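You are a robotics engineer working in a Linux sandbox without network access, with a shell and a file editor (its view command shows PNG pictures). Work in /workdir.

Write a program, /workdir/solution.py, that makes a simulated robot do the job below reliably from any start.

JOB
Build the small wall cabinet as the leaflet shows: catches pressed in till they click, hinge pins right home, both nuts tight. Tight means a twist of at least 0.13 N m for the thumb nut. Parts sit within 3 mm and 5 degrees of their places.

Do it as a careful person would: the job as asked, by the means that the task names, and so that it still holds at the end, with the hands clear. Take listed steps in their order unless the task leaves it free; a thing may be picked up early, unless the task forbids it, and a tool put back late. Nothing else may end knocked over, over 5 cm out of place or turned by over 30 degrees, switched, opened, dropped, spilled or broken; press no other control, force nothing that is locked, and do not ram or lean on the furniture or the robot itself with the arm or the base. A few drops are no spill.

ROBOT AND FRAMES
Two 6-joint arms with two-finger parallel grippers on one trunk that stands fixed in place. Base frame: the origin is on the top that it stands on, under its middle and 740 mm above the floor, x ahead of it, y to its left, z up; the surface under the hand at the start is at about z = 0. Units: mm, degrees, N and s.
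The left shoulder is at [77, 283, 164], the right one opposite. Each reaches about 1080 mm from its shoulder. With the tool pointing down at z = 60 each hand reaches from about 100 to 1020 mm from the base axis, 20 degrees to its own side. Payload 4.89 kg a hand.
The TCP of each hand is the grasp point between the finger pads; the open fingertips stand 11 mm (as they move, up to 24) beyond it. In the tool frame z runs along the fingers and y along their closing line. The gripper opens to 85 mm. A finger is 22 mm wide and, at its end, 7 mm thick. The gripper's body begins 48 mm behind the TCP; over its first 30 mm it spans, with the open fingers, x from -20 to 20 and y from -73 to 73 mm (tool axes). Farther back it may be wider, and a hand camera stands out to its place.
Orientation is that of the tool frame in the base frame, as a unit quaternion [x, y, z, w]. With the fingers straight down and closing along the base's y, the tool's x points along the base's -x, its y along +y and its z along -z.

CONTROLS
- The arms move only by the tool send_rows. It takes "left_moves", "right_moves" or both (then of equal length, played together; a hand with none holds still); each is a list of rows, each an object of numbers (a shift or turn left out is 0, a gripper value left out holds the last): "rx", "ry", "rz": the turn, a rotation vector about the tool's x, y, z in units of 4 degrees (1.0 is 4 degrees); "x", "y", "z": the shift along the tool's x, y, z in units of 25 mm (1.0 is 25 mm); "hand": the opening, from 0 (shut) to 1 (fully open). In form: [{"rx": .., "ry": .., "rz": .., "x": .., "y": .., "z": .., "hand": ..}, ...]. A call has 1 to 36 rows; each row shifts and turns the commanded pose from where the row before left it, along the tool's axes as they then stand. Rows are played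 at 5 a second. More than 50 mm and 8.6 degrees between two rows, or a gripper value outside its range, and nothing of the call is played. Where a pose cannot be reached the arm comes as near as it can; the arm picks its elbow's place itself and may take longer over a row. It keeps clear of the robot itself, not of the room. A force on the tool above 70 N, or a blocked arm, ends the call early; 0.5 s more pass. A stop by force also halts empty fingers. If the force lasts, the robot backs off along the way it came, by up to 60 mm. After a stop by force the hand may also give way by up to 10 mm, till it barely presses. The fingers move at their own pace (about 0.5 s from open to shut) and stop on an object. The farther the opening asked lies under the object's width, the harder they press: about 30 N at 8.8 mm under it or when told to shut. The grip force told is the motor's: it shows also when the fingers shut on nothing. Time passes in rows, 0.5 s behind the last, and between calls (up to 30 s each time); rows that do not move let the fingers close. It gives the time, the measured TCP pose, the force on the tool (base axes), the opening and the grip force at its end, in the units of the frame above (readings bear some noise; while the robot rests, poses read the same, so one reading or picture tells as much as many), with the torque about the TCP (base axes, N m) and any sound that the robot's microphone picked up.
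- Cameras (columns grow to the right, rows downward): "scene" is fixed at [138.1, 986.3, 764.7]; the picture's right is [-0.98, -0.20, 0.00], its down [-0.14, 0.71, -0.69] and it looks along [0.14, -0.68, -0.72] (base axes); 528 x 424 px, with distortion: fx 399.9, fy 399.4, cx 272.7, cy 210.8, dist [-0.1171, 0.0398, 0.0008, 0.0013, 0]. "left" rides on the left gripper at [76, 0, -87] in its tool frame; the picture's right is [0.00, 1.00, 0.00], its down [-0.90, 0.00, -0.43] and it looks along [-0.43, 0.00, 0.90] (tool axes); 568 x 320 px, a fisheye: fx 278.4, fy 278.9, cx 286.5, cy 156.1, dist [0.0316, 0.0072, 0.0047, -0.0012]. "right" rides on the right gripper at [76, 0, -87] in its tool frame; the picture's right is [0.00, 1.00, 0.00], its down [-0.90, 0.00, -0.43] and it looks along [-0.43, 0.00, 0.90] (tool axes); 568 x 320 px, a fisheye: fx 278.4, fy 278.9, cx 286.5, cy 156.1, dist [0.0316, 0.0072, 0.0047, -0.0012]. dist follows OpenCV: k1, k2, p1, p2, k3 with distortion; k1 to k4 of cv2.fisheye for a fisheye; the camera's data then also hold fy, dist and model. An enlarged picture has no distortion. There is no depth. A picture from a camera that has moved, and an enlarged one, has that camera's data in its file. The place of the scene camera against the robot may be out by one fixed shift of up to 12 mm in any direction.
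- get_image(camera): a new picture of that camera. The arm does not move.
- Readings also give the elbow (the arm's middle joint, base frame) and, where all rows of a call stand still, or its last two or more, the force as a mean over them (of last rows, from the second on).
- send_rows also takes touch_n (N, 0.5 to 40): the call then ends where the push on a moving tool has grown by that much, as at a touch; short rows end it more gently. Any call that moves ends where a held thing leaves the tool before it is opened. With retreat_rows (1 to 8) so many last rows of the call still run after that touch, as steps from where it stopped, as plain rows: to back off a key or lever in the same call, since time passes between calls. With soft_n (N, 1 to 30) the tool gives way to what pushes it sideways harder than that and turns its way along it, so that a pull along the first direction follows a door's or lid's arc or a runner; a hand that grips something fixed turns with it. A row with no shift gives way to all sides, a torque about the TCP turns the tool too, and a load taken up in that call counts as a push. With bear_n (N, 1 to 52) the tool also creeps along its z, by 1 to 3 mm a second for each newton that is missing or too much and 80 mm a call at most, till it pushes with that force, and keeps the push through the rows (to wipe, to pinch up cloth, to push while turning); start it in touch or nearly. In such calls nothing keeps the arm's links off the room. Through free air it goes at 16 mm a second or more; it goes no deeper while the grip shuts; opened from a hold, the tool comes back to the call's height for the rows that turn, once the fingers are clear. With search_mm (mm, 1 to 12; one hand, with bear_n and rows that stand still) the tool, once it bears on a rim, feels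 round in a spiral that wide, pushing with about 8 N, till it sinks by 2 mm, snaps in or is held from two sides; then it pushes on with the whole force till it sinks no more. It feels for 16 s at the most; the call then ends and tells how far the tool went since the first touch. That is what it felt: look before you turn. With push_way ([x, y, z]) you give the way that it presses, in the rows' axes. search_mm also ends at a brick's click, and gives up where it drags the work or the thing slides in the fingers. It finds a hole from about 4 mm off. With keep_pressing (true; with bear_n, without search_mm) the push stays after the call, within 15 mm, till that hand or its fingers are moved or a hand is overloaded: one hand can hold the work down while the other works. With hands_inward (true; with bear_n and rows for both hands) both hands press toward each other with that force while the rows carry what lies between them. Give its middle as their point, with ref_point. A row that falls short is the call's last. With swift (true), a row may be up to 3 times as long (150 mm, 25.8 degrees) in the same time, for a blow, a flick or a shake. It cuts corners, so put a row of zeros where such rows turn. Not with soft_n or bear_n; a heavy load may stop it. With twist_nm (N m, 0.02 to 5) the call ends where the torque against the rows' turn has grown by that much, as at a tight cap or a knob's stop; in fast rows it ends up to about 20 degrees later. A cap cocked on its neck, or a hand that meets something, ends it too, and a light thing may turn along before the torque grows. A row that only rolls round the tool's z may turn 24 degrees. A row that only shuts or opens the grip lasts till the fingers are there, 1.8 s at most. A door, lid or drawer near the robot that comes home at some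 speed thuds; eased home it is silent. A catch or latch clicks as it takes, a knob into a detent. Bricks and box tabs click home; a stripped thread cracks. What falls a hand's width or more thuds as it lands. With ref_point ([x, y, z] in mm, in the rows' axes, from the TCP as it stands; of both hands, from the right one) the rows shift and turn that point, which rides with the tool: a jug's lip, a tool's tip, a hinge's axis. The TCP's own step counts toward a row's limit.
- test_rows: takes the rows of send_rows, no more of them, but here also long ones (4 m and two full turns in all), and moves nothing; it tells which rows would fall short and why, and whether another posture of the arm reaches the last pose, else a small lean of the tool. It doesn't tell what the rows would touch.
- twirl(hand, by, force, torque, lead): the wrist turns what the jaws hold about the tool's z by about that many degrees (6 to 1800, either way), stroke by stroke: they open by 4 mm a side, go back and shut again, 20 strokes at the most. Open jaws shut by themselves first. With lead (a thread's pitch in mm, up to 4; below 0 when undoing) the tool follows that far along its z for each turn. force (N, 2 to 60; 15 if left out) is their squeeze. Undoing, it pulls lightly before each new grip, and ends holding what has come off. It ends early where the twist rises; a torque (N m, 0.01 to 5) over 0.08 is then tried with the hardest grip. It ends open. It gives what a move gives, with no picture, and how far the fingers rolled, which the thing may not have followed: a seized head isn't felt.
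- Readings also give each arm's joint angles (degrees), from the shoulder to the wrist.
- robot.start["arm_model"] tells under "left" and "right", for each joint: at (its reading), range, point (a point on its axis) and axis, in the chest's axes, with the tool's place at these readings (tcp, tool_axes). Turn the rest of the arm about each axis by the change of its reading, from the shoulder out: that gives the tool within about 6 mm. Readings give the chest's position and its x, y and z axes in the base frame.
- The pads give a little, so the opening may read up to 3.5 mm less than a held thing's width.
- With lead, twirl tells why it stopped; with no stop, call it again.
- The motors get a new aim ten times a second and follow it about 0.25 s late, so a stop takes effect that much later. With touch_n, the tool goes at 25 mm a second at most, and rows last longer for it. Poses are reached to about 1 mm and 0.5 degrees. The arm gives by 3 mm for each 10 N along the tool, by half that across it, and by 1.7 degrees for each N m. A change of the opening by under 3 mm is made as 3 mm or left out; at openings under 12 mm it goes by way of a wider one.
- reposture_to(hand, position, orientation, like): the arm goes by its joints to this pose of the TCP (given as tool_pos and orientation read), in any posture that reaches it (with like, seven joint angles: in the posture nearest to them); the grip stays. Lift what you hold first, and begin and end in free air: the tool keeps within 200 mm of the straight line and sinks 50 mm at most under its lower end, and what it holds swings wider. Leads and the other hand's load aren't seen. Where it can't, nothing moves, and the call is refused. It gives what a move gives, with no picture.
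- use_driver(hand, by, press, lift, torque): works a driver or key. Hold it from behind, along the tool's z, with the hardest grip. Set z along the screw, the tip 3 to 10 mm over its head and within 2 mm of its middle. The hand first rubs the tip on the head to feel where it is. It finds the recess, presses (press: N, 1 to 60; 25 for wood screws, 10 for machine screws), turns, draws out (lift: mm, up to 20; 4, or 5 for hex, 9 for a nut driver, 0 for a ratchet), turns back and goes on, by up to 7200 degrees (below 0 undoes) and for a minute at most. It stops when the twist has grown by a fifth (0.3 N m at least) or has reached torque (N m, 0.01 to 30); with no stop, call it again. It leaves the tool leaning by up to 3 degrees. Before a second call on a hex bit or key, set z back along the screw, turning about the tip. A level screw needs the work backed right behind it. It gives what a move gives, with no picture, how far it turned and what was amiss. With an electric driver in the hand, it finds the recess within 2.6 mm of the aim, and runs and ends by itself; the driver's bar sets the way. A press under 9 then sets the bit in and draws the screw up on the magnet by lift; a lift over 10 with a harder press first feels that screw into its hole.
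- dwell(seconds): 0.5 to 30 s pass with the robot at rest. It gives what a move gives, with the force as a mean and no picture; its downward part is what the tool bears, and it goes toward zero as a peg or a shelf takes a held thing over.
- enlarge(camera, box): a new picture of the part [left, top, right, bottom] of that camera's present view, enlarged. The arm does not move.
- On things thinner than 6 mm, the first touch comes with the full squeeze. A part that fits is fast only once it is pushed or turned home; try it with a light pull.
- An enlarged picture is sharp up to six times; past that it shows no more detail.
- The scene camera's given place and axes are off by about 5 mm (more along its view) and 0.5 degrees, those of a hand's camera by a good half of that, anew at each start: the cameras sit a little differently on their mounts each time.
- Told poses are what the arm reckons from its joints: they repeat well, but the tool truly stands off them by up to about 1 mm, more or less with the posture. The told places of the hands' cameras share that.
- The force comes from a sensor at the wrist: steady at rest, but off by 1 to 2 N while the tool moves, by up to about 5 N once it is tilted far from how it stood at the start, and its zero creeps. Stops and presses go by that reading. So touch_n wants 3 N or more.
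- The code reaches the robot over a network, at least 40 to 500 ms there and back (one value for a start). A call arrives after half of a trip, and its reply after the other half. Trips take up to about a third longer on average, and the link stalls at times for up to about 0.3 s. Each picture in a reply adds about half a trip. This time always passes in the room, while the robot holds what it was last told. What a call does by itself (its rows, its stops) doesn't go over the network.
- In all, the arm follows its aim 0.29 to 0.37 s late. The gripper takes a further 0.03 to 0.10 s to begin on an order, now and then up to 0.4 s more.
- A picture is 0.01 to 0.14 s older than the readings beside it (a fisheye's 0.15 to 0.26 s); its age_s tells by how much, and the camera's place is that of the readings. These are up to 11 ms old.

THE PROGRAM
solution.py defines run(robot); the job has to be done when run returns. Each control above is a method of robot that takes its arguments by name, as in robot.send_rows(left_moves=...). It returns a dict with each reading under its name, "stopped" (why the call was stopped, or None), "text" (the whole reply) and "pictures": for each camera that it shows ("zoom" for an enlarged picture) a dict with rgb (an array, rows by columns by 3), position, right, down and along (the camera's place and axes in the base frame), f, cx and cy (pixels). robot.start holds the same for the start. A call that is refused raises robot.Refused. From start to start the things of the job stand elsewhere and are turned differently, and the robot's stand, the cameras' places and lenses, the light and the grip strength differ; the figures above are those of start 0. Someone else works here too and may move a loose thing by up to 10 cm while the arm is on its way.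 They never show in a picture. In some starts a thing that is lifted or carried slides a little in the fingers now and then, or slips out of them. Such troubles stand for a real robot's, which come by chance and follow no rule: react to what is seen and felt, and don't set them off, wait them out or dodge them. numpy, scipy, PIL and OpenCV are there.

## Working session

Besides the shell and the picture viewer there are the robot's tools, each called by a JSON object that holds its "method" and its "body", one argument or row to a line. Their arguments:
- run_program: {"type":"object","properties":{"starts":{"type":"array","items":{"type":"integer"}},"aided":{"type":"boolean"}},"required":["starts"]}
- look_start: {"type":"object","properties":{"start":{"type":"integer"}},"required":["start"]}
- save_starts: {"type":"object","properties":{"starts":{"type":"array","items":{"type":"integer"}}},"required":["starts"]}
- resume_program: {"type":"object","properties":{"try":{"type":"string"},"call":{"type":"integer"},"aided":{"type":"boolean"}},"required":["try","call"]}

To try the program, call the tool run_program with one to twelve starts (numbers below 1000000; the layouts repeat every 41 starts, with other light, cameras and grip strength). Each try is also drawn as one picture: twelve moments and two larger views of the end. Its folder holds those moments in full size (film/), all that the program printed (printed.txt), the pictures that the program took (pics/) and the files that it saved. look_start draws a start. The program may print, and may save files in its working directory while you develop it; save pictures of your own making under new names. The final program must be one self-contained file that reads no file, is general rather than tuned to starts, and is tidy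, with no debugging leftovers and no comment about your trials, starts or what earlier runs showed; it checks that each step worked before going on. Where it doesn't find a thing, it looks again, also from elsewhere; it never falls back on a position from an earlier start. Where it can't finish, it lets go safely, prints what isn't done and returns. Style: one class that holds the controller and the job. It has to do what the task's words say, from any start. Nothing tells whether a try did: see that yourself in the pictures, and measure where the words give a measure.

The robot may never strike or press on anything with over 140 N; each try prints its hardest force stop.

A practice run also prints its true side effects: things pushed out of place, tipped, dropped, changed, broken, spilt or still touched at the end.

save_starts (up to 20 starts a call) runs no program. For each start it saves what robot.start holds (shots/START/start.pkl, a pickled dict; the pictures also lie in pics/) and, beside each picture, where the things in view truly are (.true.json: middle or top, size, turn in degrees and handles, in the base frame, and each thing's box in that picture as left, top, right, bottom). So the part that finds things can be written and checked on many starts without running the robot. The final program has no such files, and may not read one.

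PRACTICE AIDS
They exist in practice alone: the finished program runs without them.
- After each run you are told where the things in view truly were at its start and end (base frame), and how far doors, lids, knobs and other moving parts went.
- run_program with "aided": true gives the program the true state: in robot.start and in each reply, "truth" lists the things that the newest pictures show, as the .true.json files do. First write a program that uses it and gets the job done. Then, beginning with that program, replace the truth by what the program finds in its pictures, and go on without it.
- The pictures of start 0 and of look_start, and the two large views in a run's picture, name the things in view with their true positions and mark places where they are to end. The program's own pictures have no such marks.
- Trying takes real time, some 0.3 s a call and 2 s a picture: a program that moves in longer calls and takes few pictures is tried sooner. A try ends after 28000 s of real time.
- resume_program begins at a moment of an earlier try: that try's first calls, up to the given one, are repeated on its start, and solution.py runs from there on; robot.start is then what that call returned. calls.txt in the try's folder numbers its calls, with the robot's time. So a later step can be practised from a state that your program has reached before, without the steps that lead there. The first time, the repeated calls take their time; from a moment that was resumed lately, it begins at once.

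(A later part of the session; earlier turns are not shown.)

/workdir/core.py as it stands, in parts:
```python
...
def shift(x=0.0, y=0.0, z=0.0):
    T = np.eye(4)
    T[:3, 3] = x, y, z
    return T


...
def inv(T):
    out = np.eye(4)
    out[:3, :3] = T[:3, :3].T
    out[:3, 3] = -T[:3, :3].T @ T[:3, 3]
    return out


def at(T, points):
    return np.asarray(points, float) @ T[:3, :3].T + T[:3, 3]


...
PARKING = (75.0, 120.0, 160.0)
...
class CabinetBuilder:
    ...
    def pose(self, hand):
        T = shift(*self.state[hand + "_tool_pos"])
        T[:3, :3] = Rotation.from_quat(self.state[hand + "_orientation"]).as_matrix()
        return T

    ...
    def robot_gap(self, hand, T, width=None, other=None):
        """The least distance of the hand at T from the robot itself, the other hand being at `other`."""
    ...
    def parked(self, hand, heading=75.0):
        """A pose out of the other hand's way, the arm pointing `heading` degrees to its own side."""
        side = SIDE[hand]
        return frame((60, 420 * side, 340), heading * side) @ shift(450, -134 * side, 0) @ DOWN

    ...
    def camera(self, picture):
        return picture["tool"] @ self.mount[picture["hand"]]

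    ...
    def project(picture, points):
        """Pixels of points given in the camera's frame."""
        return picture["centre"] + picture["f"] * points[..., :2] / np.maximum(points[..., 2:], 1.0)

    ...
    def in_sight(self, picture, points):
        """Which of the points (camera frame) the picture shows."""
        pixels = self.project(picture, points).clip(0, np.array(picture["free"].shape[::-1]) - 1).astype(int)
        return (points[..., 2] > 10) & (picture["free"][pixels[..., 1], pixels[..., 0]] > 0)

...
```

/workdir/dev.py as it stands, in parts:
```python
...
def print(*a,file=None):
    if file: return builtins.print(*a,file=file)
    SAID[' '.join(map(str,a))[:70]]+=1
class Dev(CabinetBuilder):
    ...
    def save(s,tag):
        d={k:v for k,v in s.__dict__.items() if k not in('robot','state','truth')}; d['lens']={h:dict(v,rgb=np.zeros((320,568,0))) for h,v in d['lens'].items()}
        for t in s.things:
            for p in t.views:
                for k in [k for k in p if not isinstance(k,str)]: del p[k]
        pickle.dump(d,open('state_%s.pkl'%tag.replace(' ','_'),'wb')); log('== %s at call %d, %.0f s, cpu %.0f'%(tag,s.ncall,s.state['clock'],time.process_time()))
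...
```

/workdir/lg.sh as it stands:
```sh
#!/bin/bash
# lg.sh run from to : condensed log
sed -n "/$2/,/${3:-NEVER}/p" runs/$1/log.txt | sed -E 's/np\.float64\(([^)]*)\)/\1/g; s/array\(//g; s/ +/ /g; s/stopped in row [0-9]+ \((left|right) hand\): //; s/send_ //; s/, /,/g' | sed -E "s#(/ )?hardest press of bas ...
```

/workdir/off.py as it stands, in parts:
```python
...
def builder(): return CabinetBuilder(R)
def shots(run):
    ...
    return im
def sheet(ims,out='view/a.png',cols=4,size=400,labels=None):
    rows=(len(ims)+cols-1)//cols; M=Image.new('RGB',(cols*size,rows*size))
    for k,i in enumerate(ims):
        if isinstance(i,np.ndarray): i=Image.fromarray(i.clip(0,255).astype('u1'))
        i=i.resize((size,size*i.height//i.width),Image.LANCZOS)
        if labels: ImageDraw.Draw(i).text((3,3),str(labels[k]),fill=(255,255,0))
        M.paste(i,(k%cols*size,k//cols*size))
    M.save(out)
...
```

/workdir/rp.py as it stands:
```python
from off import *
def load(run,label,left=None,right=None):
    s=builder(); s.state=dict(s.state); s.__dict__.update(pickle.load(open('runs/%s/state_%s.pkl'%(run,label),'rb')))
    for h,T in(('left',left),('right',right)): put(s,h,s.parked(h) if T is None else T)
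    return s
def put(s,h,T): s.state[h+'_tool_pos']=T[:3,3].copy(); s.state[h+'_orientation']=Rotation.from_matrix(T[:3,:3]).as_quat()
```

```bash
cd /workdir && W=200 ./lg.sh 034_start288 "== spacer 2" "== pull bar" | grep -v " test " | head -50; grep -c " test " runs/034_start288/log.txt; sed -n '/^48[5-9]\|^49[0-7]\|^506\|^507\|^51[67]\|^52[23]/p' runs/034_start288/calls.txt | cut -c1-200; cat dev.py
```

```text
== spacer 2 at call 486,1184 s,cpu 165
#488 pick spacer right 769 lean 0 at [-0. 0. 20.]
#489 spacer examine [(4.5,1.0,[ 92.3,295.9,10.2]),0.0,0.0)]
 #490 1193s r touch_n=8 [92.4,294.6,82.2] F [-0.3,-0.6,1.0] T [0.1,-0.06,-0.01] w 25.9 | right hand out of reach,approached as far as the arm can: row 4 (row 4: the arm would meet the other arm; short
#491 SETBACK spacer 2 the hand met something
 #523 1230s r [92.8,294.4,261.0] F [-1.0,-0.8,-0.3] T [0.12,-0.16,-0.02] w 25.9 | right hand out of reach,approached as far as the arm can: row 3 (row 3: the arm would meet the other arm; short by 24.
#809 pick spacer right 755 lean 24 at [-3. 0. 19.]
#810 spacer examine [(0.9,1.0,[ 91.3,295.7,10.2]),0.0,0.0)]
#817 grip 12.9 [ 1.9 0.9 -0.1] [-0.05 -0.2 -2.91]
#826 down -0.44
#830 pick spacer right 852 lean 0 at [-0. 0. 20.]
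#831 spacer examine [(1.6,1.0,[228.8,-99.6,10.2]),-0.1,0.0)]
#836 grip 13.6 [ 0. -1.1 1.1] [-0.07 -0.1 0.28]
#841 cabinet 0.78 0.95 [415.03 181.35 0.02] -92.16
#842 held spacer 0.96 [-0. 0.2 -0.1] [0. 0.]
 #846 1610s r touch_n=5 [503.1,129.7,127.1] F [0.6,-0.6,0.9] T [0.1,0.07,-0.01] w 13.6 | touch; 
#846 short 0.19
== pull bar at call 849,1615 s,cpu 348
308
485 1182.5 s send_rows
486 1184.0 s dwell
487 1185.0 s test_rows
488 1189.1 s send_rows
489 1189.5 s enlarge
490 1192.9 s send_rows
491 1195.0 s send_rows
492 1195.9 s test_rows
493 1196.4 s test_rows
494 1196.9 s test_rows
495 1197.4 s test_rows
496 1197.9 s test_rows
497 1201.7 s send_rows
506 1206.1 s test_rows
507 1209.7 s send_rows
516 1214.1 s test_rows
517 1217.7 s send_rows
522 1227.9 s test_rows
523 1229.5 s send_rows

import pickle, time, traceback, base64, zlib
np.set_printoptions(precision=2, suppress=True, linewidth=200)
def log(*a):
    with open('log.txt','a') as f: print(*a,file=f)
def brief(r):
    known=('clock','left_','right_','chest','left joints','right joints')
    return ' / '.join(l for l in r['text'].split('\n') if not l.startswith(known+('head pan',)))
class Stop(BaseException): pass
import builtins, collections
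SAID=collections.Counter()
def print(*a,file=None):
    if file: return builtins.print(*a,file=file)
    SAID[' '.join(map(str,a))[:70]]+=1
class Dev(CabinetBuilder):
    LAST=None; SKIP=(); GO_ON=False
    def __init__(s,robot):
        s.truth=robot.start.get('truth') or []; s.ncall=0; s.tag=''; s.done=[]
        super().__init__(robot)
    def call(s,name,**k):
        try: r=super().call(name,**k)
        except s.robot.Refused as e: log('  #%d REFUSED'%s.ncall,name,e); raise
        s.ncall+=1
        if r.get('truth'): s.truth=r['truth']
        b=brief(r)
        if name in('send_rows','twirl','reposture_to','dwell') and (b or set(k)-{'left_moves','right_moves','seconds'}):
            h=k.get('hand') or ('left' if 'left_moves' in k else 'right')
            log('  #%d %.0fs'%(s.ncall,r['clock']),name[:5],h[0],' '.join('%s=%s'%(a,v) for a,v in k.items() if 'moves' not in a and a!='hand'),r[h+'_tool_pos'],'F',r[h+'_contact_force'],'T',r[h+'_ft_torque'],'w',r[h+'_gripper_width'],'|',b.replace('the commanded pose now lies on the row\'s line, as far along as the tool got','').replace('the force on the tool changed by as much as was asked','touch'))
        if name=='test_rows' and b!='every row is in reach': log('  #%d test'%s.ncall,b[:200])
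        return r
    def shoot(s,hand,points,*a):
        p=super().shoot(hand,points,*a)
        q=dict(p,rgb=None,free=np.packbits(p['free']),mount=s.mount[hand],truth=s.truth,tag=s.tag,call=s.ncall,things=[(t.name,t.pose,t.seat,t.in_hand,t is s.held[hand]) for t in s.things]); p['call']=s.ncall
        pickle.dump(q,open('p%03d.pkl'%s.ncall,'wb'))
        return p
    def note(s,*w): log('#%d'%s.ncall,*w)
    def save(s,tag):
        d={k:v for k,v in s.__dict__.items() if k not in('robot','state','truth')}; d['lens']={h:dict(v,rgb=np.zeros((320,568,0))) for h,v in d['lens'].items()}
        for t in s.things:
            for p in t.views:
                for k in [k for k in p if not isinstance(k,str)]: del p[k]
        pickle.dump(d,open('state_%s.pkl'%tag.replace(' ','_'),'wb')); log('== %s at call %d, %.0f s, cpu %.0f'%(tag,s.ncall,s.state['clock'],time.process_time()))
    @classmethod
    def resume(cls,robot,blob):
        s=cls(robot) if 'arm_model' in robot.start and 'left' in robot.start.get('pictures',{}) else cls.__new__(cls)
        s.robot=robot; s.state=robot.start; s.truth=[]
        s.__dict__.update(pickle.loads(zlib.decompress(base64.b64decode(blob))))
        return s
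    def attempt(s,label,step,arguments):
        if label in s.done or label in s.SKIP: return True
        s.tag=label; s.call('dwell',seconds=0.5); s.save(label)
        ok=super().attempt(label,step,arguments); s.done.append(label)
        if not ok and s.GO_ON and not label.startswith(('look','clear')):
            print('SKIPPED',label); ok=True
            for h in HANDS:
                if s.held[h] is not None: super().attempt('x',s.let_go,(h,))
        if label==s.LAST: s.call('dwell',seconds=0.5); s.save('last'); raise Stop
        return ok
def play(s):
    try: s.run()
    except Stop: pass
    except Exception: log(traceback.format_exc()[-900:]); print('CRASH',s.tag)
    builtins.print('; '.join(k+('*%d'%v if v>1 else '') for k,v in SAID.items()))
    log('== end %.0f s, cpu %.0f'%(s.state['clock'],time.process_time()))
```

```bash
cd /workdir && awk '$1>=520 && $1<=812 && $4!="test_rows"' runs/034_start288/calls.txt | head -20; grep "^  #\(79[5-9]\|80[0-9]\) " runs/034_start288/log.txt | cut -c1-220; python3 - <<'E'
from rp import *
s=load('034_start288','spacer_2')
print(s.hindered and len(s.hindered), [(t.name,t.pose[:3,3].round()) for t in s.things if t.seat is None])
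for p in shots('runs/034_start288'):
    if p['call'] in(489,810): print(p['call'],p['tool'].round(2))
E
```

```text
523 1229.5 s send_rows
809 1527.3 s send_rows
810 1527.7 s enlarge
811 1532.7 s send_rows
812 1534.7 s send_rows
  #795 test right hand would fall short: row 1 (row 1: the arm would meet the other arm; short by 125.0 mm and 0.0 degrees; another posture of the arm reaches the last pose)
  #796 test left hand would fall short: row 11, 12 (row 11: the arm would meet the other arm; short by 177.0 mm and 0.0 degrees; another posture of the arm reaches the last pose)
  #797 test left hand would fall short: row 13, 14 (row 13: the arm would meet the other arm; short by 177.0 mm and 0.0 degrees; another posture of the arm reaches the last pose)
  #798 test left hand would fall short: row 12, 13 (row 12: the arm would meet the other arm; short by 175.0 mm and 0.0 degrees; another posture of the arm reaches the last pose)
  #799 test left hand would fall short: row 12, 13 (row 12: the arm would meet the other arm; short by 177.0 mm and 0.0 degrees; another posture of the arm reaches the last pose)
  #800 test right hand would fall short: row 1 (row 1: the arm would meet the other arm; short by 125.0 mm and 0.0 degrees; another posture of the arm reaches the last pose)
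  #801 test right hand would fall short: row 1 (row 1: the arm would meet the other arm; short by 86.0 mm and 0.0 degrees; another posture of the arm reaches the last pose)
  #802 test right hand would fall short: row 1 (row 1: the arm would meet the other arm; short by 125.0 mm and 0.0 degrees; another posture of the arm reaches the last pose)
  #803 test right hand would fall short: row 1, 2 (row 1: the arm would meet the other arm; short by 173.0 mm and 1.0 degrees; another posture of the arm reaches the last pose)
  #804 test left hand would fall short: row 11, 12 (row 11: the arm would meet the other arm; short by 177.0 mm and 0.0 degrees; another posture of the arm reaches the last pose)
  #805 test left hand would fall short: row 13, 14 (row 13: the arm would meet the other arm; short by 177.0 mm and 0.0 degrees; another posture of the arm reaches the last pose)
  #806 test left hand would fall short: row 12, 13 (row 12: the arm would meet the other arm; short by 175.0 mm and 0.0 degrees; another posture of the arm reaches the last pose)
  #807 test left hand would fall short: row 12, 13 (row 12: the arm would meet the other arm; short by 177.0 mm and 0.0 degrees; another posture of the arm reaches the last pose)
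[] [('cabinet', array([415., 182.,  -0.])), ('leaflet', array([568.,  94.,   0.])), ('bar', array([ 452., -296.,    4.])), ('rack', array([ 398., -142.,    0.])), ('strip', array([214., 171.,   0.])), ('spacer', array([ 93., 291.,  10.])), ('nut', array([159.,  94.,   8.])), ('nut', array([ 77., 156.,   8.]))]
489 [[ -0.26  -0.97  -0.    93.2 ]
 [ -0.97   0.26  -0.   290.4 ]
 [  0.     0.    -1.   130.3 ]
 [  0.     0.     0.     1.  ]]
810 [[  0.79  -0.5   -0.35 130.4 ]
 [ -0.46  -0.86   0.2  273.4 ]
 [ -0.41   0.    -0.91 119.9 ]
 [  0.     0.     0.     1.  ]]
```

```bash
cd /workdir && grep -n "^  #49[0-2]\|^  #497\|#507\|#517\|#523" runs/034_start288/log.txt | cut -c1-120; cat > t.py <<'E'
from rp import *
s=load('034_start288','spacer_2')
p=[p for p in shots('runs/034_start288') if p['call']==489][0]
s.state['right_gripper_width']=25.9
for hd in PARKING:
    put(s,'left',s.parked('left',hd))
    print(hd,[round(s.robot_gap('right',shift(-0.8,4.2,z-130.3)@p['tool'])) for z in (30,60,82,100,130,160,200,230,261,300,340)])
    print(hd,[round(s.robot_gap('right',shift(0,0,z-130.3)@p['tool'])) for z in (30,60,82,100,130,160,200,230,261,300,340)])
E
python3 t.py
```

```text
233:  #490 1193s send_ r touch_n=8 [92.4, 294.6, 82.2] F [-0.3, -0.6, 1.0] T [0.1, -0.06, -0.01] w 25.9 | right hand out
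235:  #492 test right hand would fall short: row 11 (row 11: the arm would meet the other arm; short by 56.0 mm and 0.0 
259:  #523 1230s send_ r  [92.8, 294.4, 261.0] F [-1.0, -0.8, -0.3] T [0.12, -0.16, -0.02] w 25.9 | right hand out of re
75.0 [-7, -7, -7, -6, -9, -11, -14, -16, -19, -38, -46]
75.0 [-3, -3, -3, -4, -7, -9, -12, -14, -17, -35, -42]
120.0 [-5, 1, 1, 4, 13, 28, 32, 19, -2, -20, -27]
120.0 [-1, 5, 5, 8, 17, 32, 37, 22, 2, -16, -23]
160.0 [-5, 1, 1, 4, 13, 28, 32, 35, 16, 0, -6]
160.0 [-1, 5, 5, 8, 17, 32, 37, 38, 19, 4, -2]
```

```bash
cd /workdir && for r in 296 308 309; do echo "--- $r"; W=190 ./lg.sh 034_start$r "== looking" "== clearing the left" | grep -B3 -A6 "SETBACK" | grep -v " test " | head -70; done
```

```text
--- 296
#252 pick rail left 885 lean 0 at [30. 0. 21.]
#253 rail examine []
#256 rail examine [(40.5,0.9,[ 415.6,-144.1,22. ]),5.3,0.0)]
#256 SETBACK rail 1 the rail was not where it had been seen
#258 pick rail left 885 lean 0 at [30. 0. 21.]
#259 rail examine [(1.5,0.56,[ 417.1,-143.9,22. ]),5.2,0.0)]
#264 grip 8.1 [ 0. -0.6 0.5] [0.17 0.3 0.38]
#269 cabinet 0.77 0.98 [355.22 240.44 -0.25] -91.47
 #273 606s l touch_n=5 [387.9,347.8,94.7] F [0.3,0.0,1.5] T [0.03,0.1,-0.02] w 7.6 | touch; 
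#273 short 0.13
--
#386 grip 12.0 [-0.7 -0.4 0.2] [0.16 0.16 0.31]
 #395 857s r touch_n=3.5 [284.3,-124.7,26.1] F [0.0,0.1,0.7] T [-0.02,-0.05,0.01] w 12.0 | touch; 
#395 down 1.41
#397 SETBACK hinge pin 1 no way to the cabinet with the pin
#402 pick pin left 853 lean 0 at [-29. -0. 20.]
#403 pin examine [(4.3,0.73,[ 254.5,-128.8,4.8]),178.9,-4.4)]
#408 grip 11.5 [-0.2 -0.1 0.5] [-0.36 -0.08 0.23]
#413 hinge 0.84 1.0 0.73 [0.09 0.72] -91.39 0.06
#418 hinge 0.78 1.0 0.69 [ 0.05 -0.41] -91.4 -0.04
#418 pin 42.91 [-42.91 -0.02 -0.64] [ 2.1 -0.6 -0.7]
--
#432 pick pin right 803 lean 0 at [ 0. 0. 13.]
#433 pin examine []
#436 pin examine [(2.4,0.88,[205.7,365.6,24. ]),-91.1,0.0)]
#436 SETBACK hinge pin 2 the pin was not where it had been seen
#438 pick pin right 830 lean 0 at [ 0. 0. 13.]
#439 pin examine [(0.4,0.74,[205.4,365.6,24. ]),-90.6,0.0)]
#444 grip 70.8 [-0.2 -0.3 0.5] [ 0.03 -0.63 0.17]
 #452 989s r touch_n=3.5 [155.5,-74.1,18.3] F [-0.2,0.0,1.0] T [0.0,-0.09,-0.01] w 70.8 | touch; 
#452 down 0.98
 #458 1009s l [503.7,150.5,340.1] F [1.0,-0.1,-0.2] T [0.02,0.13,0.0] w 21.3 | the left upper arm leant on something,up to 7 N
--
#486 pick spacer left 839 lean 0 at [-0. 0. 20.]
#487 spacer examine []
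#490 spacer examine []
#490 SETBACK spacer 1 the spacer was not where it had been seen
#505 dropped? spacer 0.92 [130. 142. 11.] 0 spacer 0.92 [130. 142. 11.] 0 spacer 0.92 [130. 142. 11.] 0 spacer 0.19 [247. 40. 43.] 0 spacer 0.18 [136. 131. 43.] 0 lying spacer 0.11 [265. 159
#510 pick spacer right 851 lean 0 at [-0. 0. 20.]
#511 spacer examine freely 0.94 [130.3 141.8 10.1] 0 0.7
#516 grip 13.7 [-0.5 -0.3 0.1] [-0.32 -0.03 0.47]
#521 cabinet 0.85 0.98 [356.35 240.17 -0.19] -91.69
#522 held spacer 0.98 [ 0. 0. -0.5] [0. 0.]
--- 308
#83 grip 14.0 [0.6 1.1 0.1] [-0.54 0.36 0.17]
 #85 185s l [130.3,-122.5,138.0] F [0.2,0.1,-0.3] T [-0.02,0.03,-0.03] w 0.0 | the held thing left the tool; the commanded pose is now the measured one
#85 LOST standing catch [ 130.3 -122.5 138. ]
#86 SETBACK catch 1 the standing catch slipped out of the fingers
#101 dropped? standing catch 0.81 [ 296. -102. 10.] 0 lying catch 0.81 [ 119. -123. 5.] 165 lying catch 0.81 [ 119. -123. 6.] 165 lying catch 0.80 [ 119. -123. 6.] 165 lying catch 0.80 [ 119
#106 pick standing catch right 732 lean 50 at [14. 0. 20.]
#107 standing catch examine freely 0.38 [ 295.8 -100.1 10.5] 0 1.4
#107 SETBACK catch 1 the standing catch was not where it had been seen
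#124 dropped? lying catch 0.81 [ 119. -123. 5.] 166 lying catch 0.80 [ 119. -123. 4.] 166 lying catch 0.80 [ 119. -123. 7.] 165 lying catch 0.80 [ 119. -123. 4.] 166 standing catch 0.65 [ 29
#132 pick lying catch left 886 lean 0 at [ 4. -0. 18.]
#133 lying catch examine freely 0.7 [ 119.4 -122.3 6.9] 166 0.9
#140 grip 14.0 [0.3 1.5 0. ] [-0.09 0.06 0.6 ]
 #148 342s l touch_n=3.5 [127.1,102.0,24.0] F [0.0,0.8,0.9] T [-0.14,0.0,0.0] w 13.5 | touch; 
#148 down -0.77
--
#608 pick nut right 874 lean 0 at [-0. 0. 19.]
#609 nut examine []
#612 nut examine [(2.7,0.42,[298.2,133.9,8.5]),0.0,0.0)]
#612 SETBACK nut 2 the nut was not where it had been seen
#614 pick nut right 875 lean 0 at [-0. 0. 19.]
#615 nut examine []
#615 SETBACK nut 2 the nut was not where it had been seen
#632 dropped? lying nut 0.85 [298. 133. 8.] -1 lying nut 0.85 [298. 133. 8.] -1 lying nut 0.85 [297. 133. 8.] 174 lying nut 0.85 [298. 133. 8.] -1 lying nut 0.83 [298. 132. 9.] -1 nut 0.63 [
#634 pick lying nut left 881 lean 0 at [-0. 0. 15.]
#635 lying nut examine freely 0.43 [297.8 132.6 9.7] -4 2.4
#640 grip 19.2 [-0.7 1.2 1.7] [-0.42 -0.23 0.19]
 #648 1517s l touch_n=3.5 [155.2,-50.7,34.2] F [-0.5,0.6,1.1] T [-0.12,-0.07,-0.02] w 19.5 | touch; 
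 #649 1518s l touch_n=5 [155.1,-50.7,34.0] F [-0.6,-0.3,0.5] T [-0.03,-0.08,-0.02] w 19.5 | touch; 
--
#674 pick nut left 881 lean 0 at [-0. 0. 19.]
#675 nut examine []
#678 nut examine []
#678 SETBACK nut 2 the nut was not where it had been seen
#693 dropped? upturned nut 0.88 [205. -76. 8.] 0 upturned nut 0.88 [205. -76. 8.] 0 upturned nut 0.88 [205. -76. 8.] 0 upturned nut 0.88 [205. -76. 8.] 0 upturned nut 0.88 [205. -76. 8.] 0 n
#695 pick upturned nut left 798 lean 50 at [17. 0. 16.]
#696 upturned nut examine freely 0.85 [204.4 -76. 8.6] 0 0.1
#701 grip 18.5 [-0.4 -0.4 3.7] [-0.39 0.21 0.36]
#709 down 1.04
#713 pick lying nut left 887 lean 0 at [-0. 0. 15.]
--- 309
#458 pick spacer right 746 lean 0 at [-0. 0. 20.]
#459 spacer examine []
#462 spacer examine []
#462 SETBACK spacer 2 the spacer was not where it had been seen
#474 dropped? spacer 0.73 [60. 47. 11.] 0 spacer 0.72 [60. 47. 10.] 0 spacer 0.71 [60. 47. 12.] 0
--
#499 grip 13.6 [0. 0. 1.] [ 0.09 -0.23 0.31]
 #503 950s r [167.1,109.7,184.9] F [0.4,-0.1,0.4] T [0.02,0.04,-0.02] w 0.0 | heard: thud / the held thing left the tool; the commanded pose is now the measured one
#503 LOST spacer [167.1 109.7 184.9]
#504 SETBACK spacer 2 the spacer slipped out of the fingers
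#521 dropped? spacer 0.92 [139. 96. 10.] 0 spacer 0.92 [139. 96. 10.] 0 spacer 0.92 [139. 96. 11.] 0 spacer 0.92 [139. 96. 11.] 0 spacer 0.92 [140. 96. 10.] 0 lying spacer 0.53 [262. -71. 1.
#523 pick spacer left 852 lean 0 at [-0. 0. 20.]
#524 spacer examine freely 0.93 [139.6 96. 10.2] 0 0.8
#533 grip 12.8 [ 0.4 0.1 -0.3] [0.07 0.17 0.26]
#538 cabinet 0.8 0.98 [405.7 166.08 0.24] -77.9
#539 held spacer 0.96 [ 0. -0. -0.1] [0. 0.]
```

```bash
cd /workdir && W=250 ./lg.sh 034_start296 "== hinge pin 2" "== spacer 1" | head -30; grep -l "leant" runs/03*/log.txt runs/02*/log.txt; grep -h "leant" runs/03*/log.txt runs/02*/log.txt | sed -E 's/ +/ /g' | cut -c1-260; awk '$1>=450 && $1<=462' runs/034_start296/calls.txt; cat runs/034_start296/printed.txt
```

```text
== hinge pin 2 at call 427,922 s,cpu 175
#432 pick pin right 803 lean 0 at [ 0. 0. 13.]
#433 pin examine []
#436 pin examine [(2.4,0.88,[205.7,365.6,24. ]),-91.1,0.0)]
#436 SETBACK hinge pin 2 the pin was not where it had been seen
#438 pick pin right 830 lean 0 at [ 0. 0. 13.]
#439 pin examine [(0.4,0.74,[205.4,365.6,24. ]),-90.6,0.0)]
#444 grip 70.8 [-0.2 -0.3 0.5] [ 0.03 -0.63 0.17]
 #452 989s r touch_n=3.5 [155.5,-74.1,18.3] F [-0.2,0.0,1.0] T [0.0,-0.09,-0.01] w 70.8 | touch; 
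#452 down 0.98
 #458 1009s l [503.7,150.5,340.1] F [1.0,-0.1,-0.2] T [0.02,0.13,0.0] w 21.3 | the left upper arm leant on something,up to 7 N
#459 pick pin left 871 lean 0 at [-29. -0. 20.]
#460 pin examine [(1.8,0.72,[153.8,-74. ,4.8]),89.3,-4.4)]
#465 grip 11.5 [0.9 0.1 0.2] [0.24 0.23 0.2 ]
#470 hinge 0.83 1.0 0.5 [ 0.45 -1.2 ] -91.1 0.04
#475 hinge 0.79 1.0 1.0 [-0.03 0.26] -91.09 0.23
#475 pin 42.78 [-42.78 -0.12 0.13] [ 1.6 -0.2 -0.4]
#477 hinge 0.81 1.0 1.0 [ 0.04 -0.24] -91.18 0.31
#477 pin 28.85 [-28.85 -0.03 -0.04] [ 1.6 0.4 -0.2]
#479 hinge 0.75 0.98 0.0 [-0.33 -0.06] -91.11 0.0
#479 pin 9.28 [-9.28 -0.04 0.02] [ 1.5 -0.1 -0.3]
#481 hinge 0.68 0.9 0.0 [-4.05 -0.82] -91.66 0.0
#481 pin 0.74 [-0.73 0.82 -0.16] [ 0.6 -4. -0.6]
== spacer 1 at call 484,1054 s,cpu 189
runs/032_start219/log.txt
runs/034_start296/log.txt
runs/023_start14/log.txt
runs/023_start4/log.txt
runs/025_start43/log.txt
runs/028_start149/log.txt
 #383 994s send_ l [304.1, 821.0, 339.0] F [0.9, -0.3, 0.1] T [0.05, 0.14, -0.01] w 14.9 | the left upper arm leant on something, up to 11 N
 #458 1009s send_ l [503.7, 150.5, 340.1] F [1.0, -0.1, -0.2] T [0.02, 0.13, 0.0] w 21.3 | the left upper arm leant on something, up to 7 N
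 #129 299s send_ r touch_n=6 [40.2, 257.3, 53.8] F [3.0, -1.2, 1.1] T [0.03, 0.26, 0.07] w 28.1 | the right forearm leant on something, up to 77 N / hardest press of base, trunk or arm so far: 75 N / stops so far: 1 / stopped in row 5 (right hand): the arm was
 #117 240s send_ l [531.2, 390.1, 347.6] F [-0.8, 1.0, 1.1] T [-0.16, -0.14, 0.02] w 28.5 | the left wrist leant on something, up to 83 N / hardest press of base, trunk or arm so far: 83 N / stops so far: 2, the hardest at 70 N / stopped in row 14 (left hand):
 #119 242s send_ l [529.4, 386.0, 349.0] F [-0.9, 0.7, 0.6] T [-0.11, -0.12, -0.02] w 28.5 | the left wrist leant on something, up to 54 N / hardest press of base, trunk or arm so far: 83 N / stops so far: 3, the hardest at 70 N / stopped in row 2 (left hand):
 #121 243s send_ l [528.5, 382.3, 350.6] F [-1.0, 0.7, 0.3] T [-0.12, -0.12, -0.01] w 28.5 | the left wrist leant on something, up to 57 N / hardest press of base, trunk or arm so far: 83 N / stops so far: 4, the hardest at 70 N / stopped in row 2 (left hand):
 #122 244s dwell r seconds=0.5 [699.3, -164.8, 343.5] F [-0.8, 0.0, 0.8] T [-0.01, -0.08, 0.0] w 23.2 | the left wrist leant on something, up to 14 N / hardest press of base, trunk or arm so far: 83 N / stops so far: 4, the hardest at 70 N
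 #124 250s send_ l [335.3, -170.6, 182.0] F [-0.1, 0.2, -0.5] T [-0.02, -0.02, 0.01] w 20.3 | the left wrist leant on something, up to 17 N / hardest press of base, trunk or arm so far: 83 N / stops so far: 4, the hardest at 70 N
 #536 1134s send_ l [303.0, 820.5, 341.1] F [0.4, -0.1, 0.4] T [0.02, 0.05, 0.04] w 29.1 | the left upper arm leant on something, up to 4 N / head pan, tilt: [34.2, 60.6]
 #905 2236s send_ l [304.8, 819.4, 341.8] F [0.2, -0.2, -0.5] T [0.03, 0.05, 0.01] w 0.0 | the left upper arm leant on something, up to 12 N / stops so far: 6, the hardest at 85 N
450 984.0 s send_rows
451 985.8 s send_rows
452 989.4 s send_rows
453 990.6 s send_rows
454 992.4 s send_rows
455 992.8 s test_rows
456 1000.5 s send_rows
457 1000.8 s test_rows
458 1008.8 s send_rows
459 1013.1 s send_rows
460 1013.3 s enlarge
461 1017.9 s send_rows
462 1019.7 s send_rows
rail 1: the rail was not where it had been seen; hinge pin 1: no way to the cabinet with the pin; hinge pin 2: the pin was not where it had been seen; spacer 1: the spacer was not where it had been seen; The cabinet is built.
```

```bash
cd /workdir && grep -h " stock " runs/034_start308/log.txt | sed -E 's/np\.float64\(([^)]*)\)/\1/g' | cut -c1-900; python3 - <<'E'
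from off import *
last=None
for p in shots('runs/034_start308'):
    t=[(x.get('name'),x.get('middle') or x.get('top')) for x in p['truth'] if 'nut' in str(x.get('name'))]
    if t!=last: print(p['call'],p['tag'],t)
    last=t
E
```

```text
#29 stock [('cabinet', 442.0, 146.0, -81), ('leaflet', 591.0, 153.0, 2), ('door', 470.0, 522.0, 177), ('shelf', 372.0, -135.0, 12), ('shelf', 380.0, -169.0, 12), ('divider', 362.0, -100.0, 12), ('rail', 384.0, -204.0, 12), ('rail', 392.0, -238.0, 12), ('rail', 404.0, -271.0, 12), ('bar', 406.0, -306.0, 12), ('pin', 235.0, 35.0, 90), ('pin', 218.0, 352.0, -90), ('rack', 384.0, -204.0, 12), ('strip', 226.0, 193.0, 93), ('spacer', 165.0, -46.0, 0), ('spacer', 536.0, 366.0, 0), ('nut', 141.0, 240.0, 0), ('nut', 299.0, 131.0, 0), ('lying catch', 144.0, 184.0, 160), ('lying catch', 132.0, 116.0, -40)]
6 looking over the table [('thumb nut', None)]
```

```bash
cd /workdir && for x in 032_start219:383 025_start43:536 028_start149:905 034_start296:458; do r=${x%:*}; n=${x#*:}; echo "--- $r"; grep "^== " runs/$r/log.txt | awk -v n=$n '{for(i=1;i<=NF;i++) if($i=="call") c=$(i+1)+0; if(c<=n) l=$0} END{print l}'; grep -B7 -A4 "^  #$n .*leant" runs/$r/log.txt | sed -E 's/ +/ /g; s/np\.float64\(([^)]*)\)/\1/g'| cut -c1-170;  grep -m1 " stock " runs/$r/log.txt | cut -c1-120; done; python3 - <<'E'
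import pickle
L=pickle.load(open('layouts.pkl','rb'))
print(type(L), len(L)); 
print(L[0] if isinstance(L,list) else list(L.items())[0])
E
```

```text
--- 032_start219
== clearing the left hand at call 372, 971 s, cpu 567
#365 short 31.71 [ -1.54 -0.45 -31.7 ]
 #370 969s send_ l touch_n=8 [186.8, -84.2, 109.8] F [0.3, 0.2, -1.0] T [-0.04, 0.03, -0.01] w 5.9 | stopped in row 3 (left hand): touch; 
#371 SETBACK shelf 2 the hand met something
== clearing the left hand at call 372, 971 s, cpu 567
 #375 976s send_ l touch_n=8 [186.6, -85.1, 92.2] F [-0.9, -0.1, 2.4] T [0.03, 0.0, 0.01] w 5.9 | 
 #379 983s send_ l touch_n=3.5 [187.5, -84.8, 87.4] F [0.6, -0.6, -0.7] T [0.07, 0.08, 0.0] w 5.9 | stopped in row 5 (left hand): touch; 
#379 down 7.8
 #383 994s send_ l [304.1, 821.0, 339.0] F [0.9, -0.3, 0.1] T [0.05, 0.14, -0.01] w 14.9 | the left upper arm leant on something, up to 11 N
== clearing the right hand at call 384, 995 s, cpu 568
== end 995 s, cpu 568
#29 stock [('cabinet', 353.0, 104.0, 179), ('leaflet', 538.0, 160.0, -2), ('door', 362.0, 527.0, 177), ('shelf', 239.0, 
--- 025_start43
== nut 2 at call 430, 910 s, cpu 103
 #529 1118s send_ l [154.9, 0.3, 38.7] F [-0.4, -0.2, -0.1] T [0.01, -0.07, 0.05] w 19.6 | head pan, tilt: [34.2, 60.6]
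 #530 1120s send_ l [155.0, 0.2, 39.5] F [-0.5, -0.3, 0.6] T [0.03, -0.08, 0.04] w 19.6 | head pan, tilt: [34.2, 60.6]
 #531 1121s send_ l [155.3, -0.3, 39.3] F [-0.1, 0.2, -0.1] T [-0.04, -0.03, 0.05] w 19.6 | head pan, tilt: [34.2, 60.6]
 #532 1124s send_ l touch_n=3.5 [155.5, -0.4, 26.8] F [-0.1, -0.3, 0.4] T [0.02, -0.02, 0.05] w 19.6 | head pan, tilt: [34.2, 60.6]
#532 down -0.61
 #533 1125s send_ l [155.5, -0.4, 26.8] F [-0.1, -0.2, 1.1] T [0.01, -0.02, 0.04] w 29.1 | head pan, tilt: [34.2, 60.6]
 #534 1127s send_ l [155.1, 0.1, 107.3] F [-0.3, -0.4, 0.1] T [0.05, -0.05, 0.04] w 29.1 | head pan, tilt: [34.2, 60.6]
 #536 1134s send_ l [303.0, 820.5, 341.1] F [0.4, -0.1, 0.4] T [0.02, 0.05, 0.04] w 29.1 | the left upper arm leant on something, up to 4 N / head pan, tilt: [34.2, 60.6]
 #537 1135s dwell r seconds=0.5 [306.3, -819.4, 340.6] F [0.8, -0.7, -0.7] T [0.09, 0.15, 0.0] w 28.8 | head pan, tilt: [34.2, 60.6]
== clearing the left hand at call 537, 1135 s, cpu 136
 #538 1136s dwell r seconds=0.5 [306.3, -819.4, 340.6] F [0.7, -0.8, -0.6] T [0.1, 0.12, 0.0] w 28.8 | head pan, tilt: [34.2, 60.6]
== clearing the right hand at call 538, 1136 s, cpu 136
#24 stock [('cabinet', 417.0, 349.0, -90), ('leaflet', 592.0, 419.0, 0), ('door', 308.0, 727.0, -174), ('shelf', 417.0, 
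--- 028_start149
== pull bar at call 903, 2227 s, cpu 278
#902 SETBACK spacer 2 no hand can take the spacer
#902 SETBACK spacer 2 no hand can take the spacer
#902 SETBACK spacer 2 no hand can take the spacer
#902 SETBACK spacer 2 no hand can take the spacer
#902 SETBACK spacer 2 no hand can take the spacer
 #903 2227s dwell r seconds=0.5 [-48.7, -876.8, 340.7] F [1.3, 0.6, 1.0] T [-0.05, 0.21, 0.01] w 16.4 | stops so far: 6, the hardest at 85 N
== pull bar at call 903, 2227 s, cpu 278
 #905 2236s send_ l [304.8, 819.4, 341.8] F [0.2, -0.2, -0.5] T [0.03, 0.05, 0.01] w 0.0 | the left upper arm leant on something, up to 12 N / stops so far: 6, the hardes
 #907 2243s send_ r [396.5, -348.3, 143.0] F [0.7, 0.3, 0.6] T [-0.05, 0.14, 0.02] w 27.6 | stops so far: 6, the hardest at 85 N
#907 pick bar right 888 lean 0 at [-0. 0. 21.]
#908 bar examine [(5.9, 0.99, array([ 399.4, -342.5, 21.8]), 175.0, 0.2), (5.9, 0.98, array([ 399.4, -342.5, 22.1]), 175.0, 0.4)]
 #909 2249s send_ r touch_n=8 [400.5, -342.8, 70.9] F [1.4, 0.3, -0.1] T [-0.03, 0.23, 0.01] w 27.6 | stops so far: 6, the hardest at 85 N
#29 stock [('cabinet', 398.0, 77.0, -98), ('leaflet', 589.0, 66.0, -2), ('door', 407.0, 443.0, -161), ('shelf', 413.0, -
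--- 034_start296
== hinge pin 2 at call 427, 922 s, cpu 175
#439 pin examine [(0.4, 0.74, array([205.4, 365.6, 24. ]), -90.6, 0.0)]
 #440 962s send_ r touch_n=8 [204.9, 364.9, 64.6] F [-0.2, -0.2, 0.6] T [0.0, -0.04, 0.0] w 80.9 | 
 #443 968s send_ r touch_n=6 [205.4, 365.8, 36.2] F [-0.1, -0.3, 0.5] T [0.01, -0.04, -0.01] w 80.9 | 
#444 grip 70.8 [-0.2 -0.3 0.5] [ 0.03 -0.63 0.17]
 #449 982s send_ r touch_n=8 [154.8, -74.3, 49.2] F [-0.3, 0.0, 0.1] T [-0.04, -0.06, -0.01] w 70.8 | 
 #452 989s send_ r touch_n=3.5 [155.5, -74.1, 18.3] F [-0.2, 0.0, 1.0] T [0.0, -0.09, -0.01] w 70.8 | stopped in row 15 (right hand): touch; 
#452 down 0.98
 #458 1009s send_ l [503.7, 150.5, 340.1] F [1.0, -0.1, -0.2] T [0.02, 0.13, 0.0] w 21.3 | the left upper arm leant on something, up to 7 N
#459 pick pin left 871 lean 0 at [-29. -0. 20.]
#460 pin examine [(1.8, 0.72, array([153.8, -74. , 4.8]), 89.3, -4.4)]
 #461 1018s send_ l touch_n=8 [154.3, -98.1, 54.9] F [0.4, -0.1, 0.4] T [0.05, 0.04, 0.0] w 21.3 | 
 #464 1024s send_ l touch_n=6 [153.6, -101.1, 26.9] F [0.6, 0.1, 0.0] T [0.0, 0.06, -0.01] w 21.3 | 
#29 stock [('cabinet', 414.0, 183.0, -91), ('leaflet', 583.0, 183.0, -2), ('door', 435.0, 557.0, -170), ('shelf', 418.0,
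<class 'dict'> 30
(0, [{'name': 'small cabinet', 'centre': [398.0, 162.0, 46.0], 'size': [300.0, 234.0, 92.0], 'yaw': -98.0, 'tilt': 0, 'foot_top_z': [0.0, 92.0], 'box': [-36, -178, 255, 40]}, {'name': 'slotted shelf', 'centre': [392.0, -97.0, 42.0], 'size': [204.0, 6.0, 72.0], 'yaw': 5.0, 'tilt': 0, 'foot_top_z': [6.0, 78.0], 'box': [-28, -54, 11, 9]}, {'name': 'slotted shelf', 'centre': [395.0, -131.0, 42.0], 'size': [204.0, 6.0, 72.0], 'yaw': 5.0, 'tilt': 0, 'foot_top_z': [6.0, 78.0], 'box': [-30, -14, 0, 16]}, {'name': 'long divider', 'centre': [389.0, -62.0, 35.0], 'size': [284.0, 6.0, 58.0], 'yaw': 5.0, 'tilt': 0, 'foot_top_z': [6.0, 64.0], 'box': [-35, -114, 74, 38]}, {'name': 'guard rail', 'centre': [398.0, -167.0, 22.0], 'size': [8.0, 8.0, 205.0], 'yaw': -85.0, 'tilt': 90, 'foot_top_z': [18.0, 26.0], 'box': [-26, 2, -15, 15]}, {'name': 'guard rail', 'centre': [401.0, -202.0, 22.0], 'size': [8.0, 8.0, 205.0], 'yaw': -85.0, 'tilt': 90, 'foot_top_z': [18.0, 26.0], 'box': [-31, 9, -25, 19]}, {'name': 'guard rail', 'centre': [404.0, -236.0, 22.0], 'size': [8.0, 8.0, 205.0], 'yaw': -85.0, 'tilt': 90, 'foot_top_z': [18.0, 26.0]}, {'name': 'small cabinet door', 'centre': [376.0, 544.0, 51.0], 'size': [300.0, 233.0, 54.0], 'yaw': 172.0, 'tilt': 0, 'foot_top_z': [24.0, 78.0], 'box': [312, -178, 567, 23]}, {'name': 'hinge pin', 'centre': [221.0, 335.0, 24.0], 'size': [12.0, 12.0, 71.0], 'yaw': 14.0, 'tilt': 90, 'foot_top_z': [18.0, 30.0]}, {'name': 'spacer', 'centre': [109.0, 164.0, 10.0], 'size': [14.0, 14.0, 20.0], 'yaw': 66.0, 'tilt': 0, 'foot_top_z': [0.0, 20.0]}, {'name': 'hinge pin', 'centre': [216.0, 14.0, 24.0], 'size': [12.0, 12.0, 71.0], 'yaw': 164.0, 'tilt': 90, 'foot_top_z': [18.0, 30.0]}, {'name': 'spacer', 'centre': [192.0, -186.0, 10.0], 'size': [14.0, 14.0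, 20.0], 'yaw': 131.0, 'tilt': 0, 'foot_top_z': [0.0, 20.0]}, {'name': 'pull bar', 'centre': [366.0, -319.0, 4.0], 'size': [160.0, 16.0, 8.0], 'yaw': -7.0, 'tilt': 0, 'foot_top_z': [0.0, 8.0]}, {'name': 'magnet catch', 'centre': [141.0, 206.0, 7.0], 'size': [14.0, 14.0, 21.0], 'yaw': 116.0, 'tilt': 90, 'foot_top_z': [0.0, 14.0]}, {'name': 'thumb nut', 'centre': [132.0, 263.0, 9.0], 'size': [20.0, 20.0, 17.0], 'yaw': 129.0, 'tilt': 0, 'foot_top_z': [0.0, 17.0]}, {'name': 'magnet catch', 'centre': [219.0, 156.0, 12.0], 'size': [14.0, 14.0, 21.0], 'yaw': -91.0, 'tilt': 0, 'foot_top_z': [2.0, 23.0]}])
```

View /workdir/runs/034_start296/film.png

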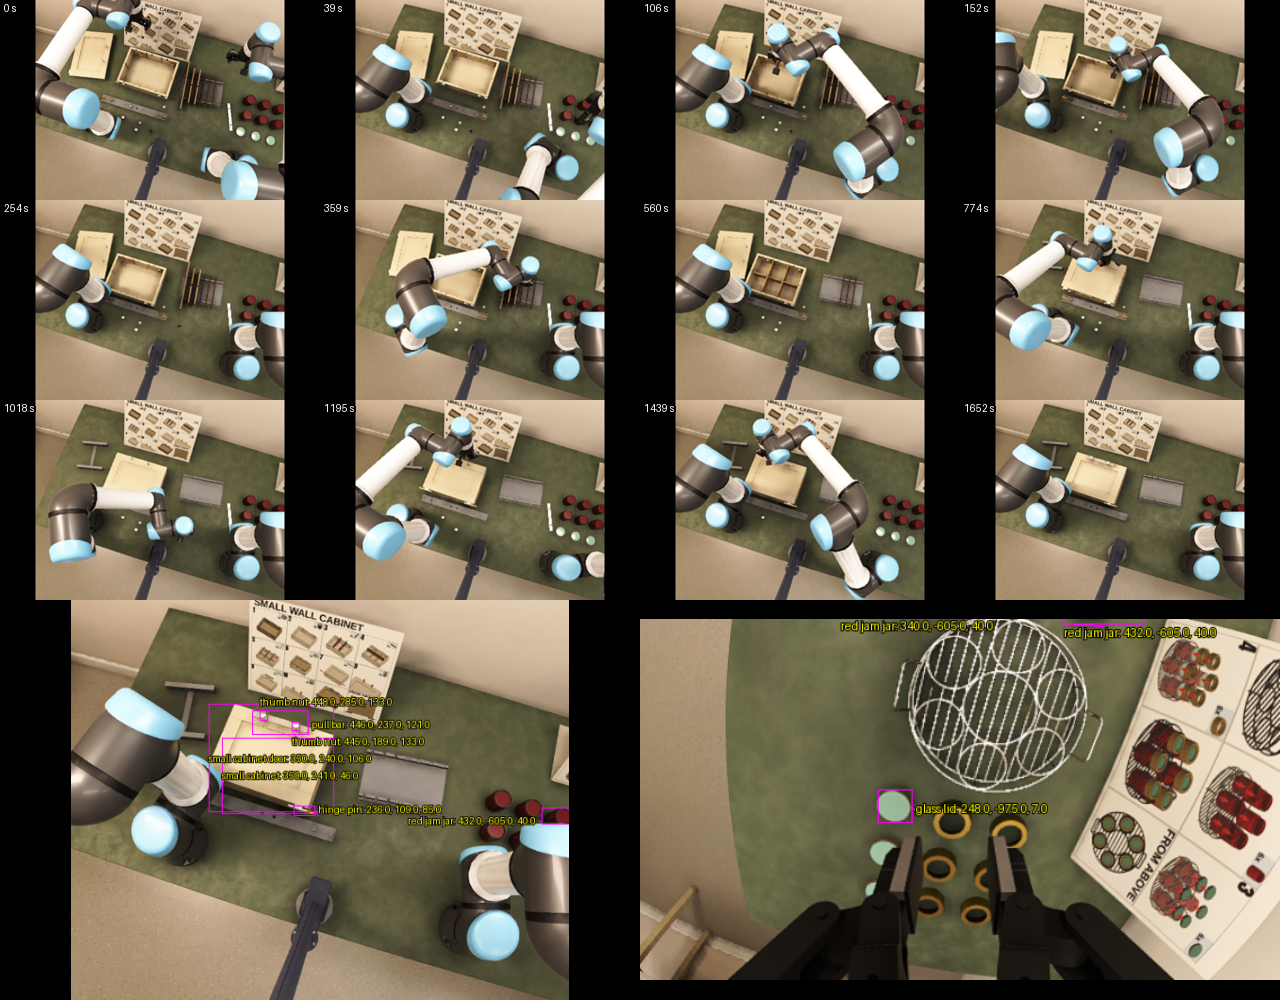

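```bash
cd /workdir && python3 - <<'E'
from off import *
ps=shots('runs/034_start308')
P=np.array([298,132,8.])
s=builder()
out=[]
for p in ps:
    if p['call']>612: break
    s.mount[p['hand']]=p['mount']
    q=at(inv(s.camera(p)),P[None])
    if s.in_sight(p,q)[0] and q[0,2]<420:
        u=s.project(p,q)[0]; r=int(24*p['f']/q[0,2])
        im=cv2.getRectSubPix(p['rgb'].astype(np.uint8),(2*r,2*r),(float(u[0]),float(u[1])))
        im=cv2.resize(im,(110,110),interpolation=cv2.INTER_CUBIC); cv2.putText(im,'%d %s'%(p['call'],p['tag'][:7]),(1,10),0,0.35,(255,255,0)); out.append(im)
while len(out)%10: out.append(np.zeros((110,110,3),np.uint8))
from PIL import Image
Image.fromarray(np.vstack([np.hstack(out[i:i+10]) for i in range(0,len(out),10)])).save('view/a.png')
E
```

```text
(no output)
```

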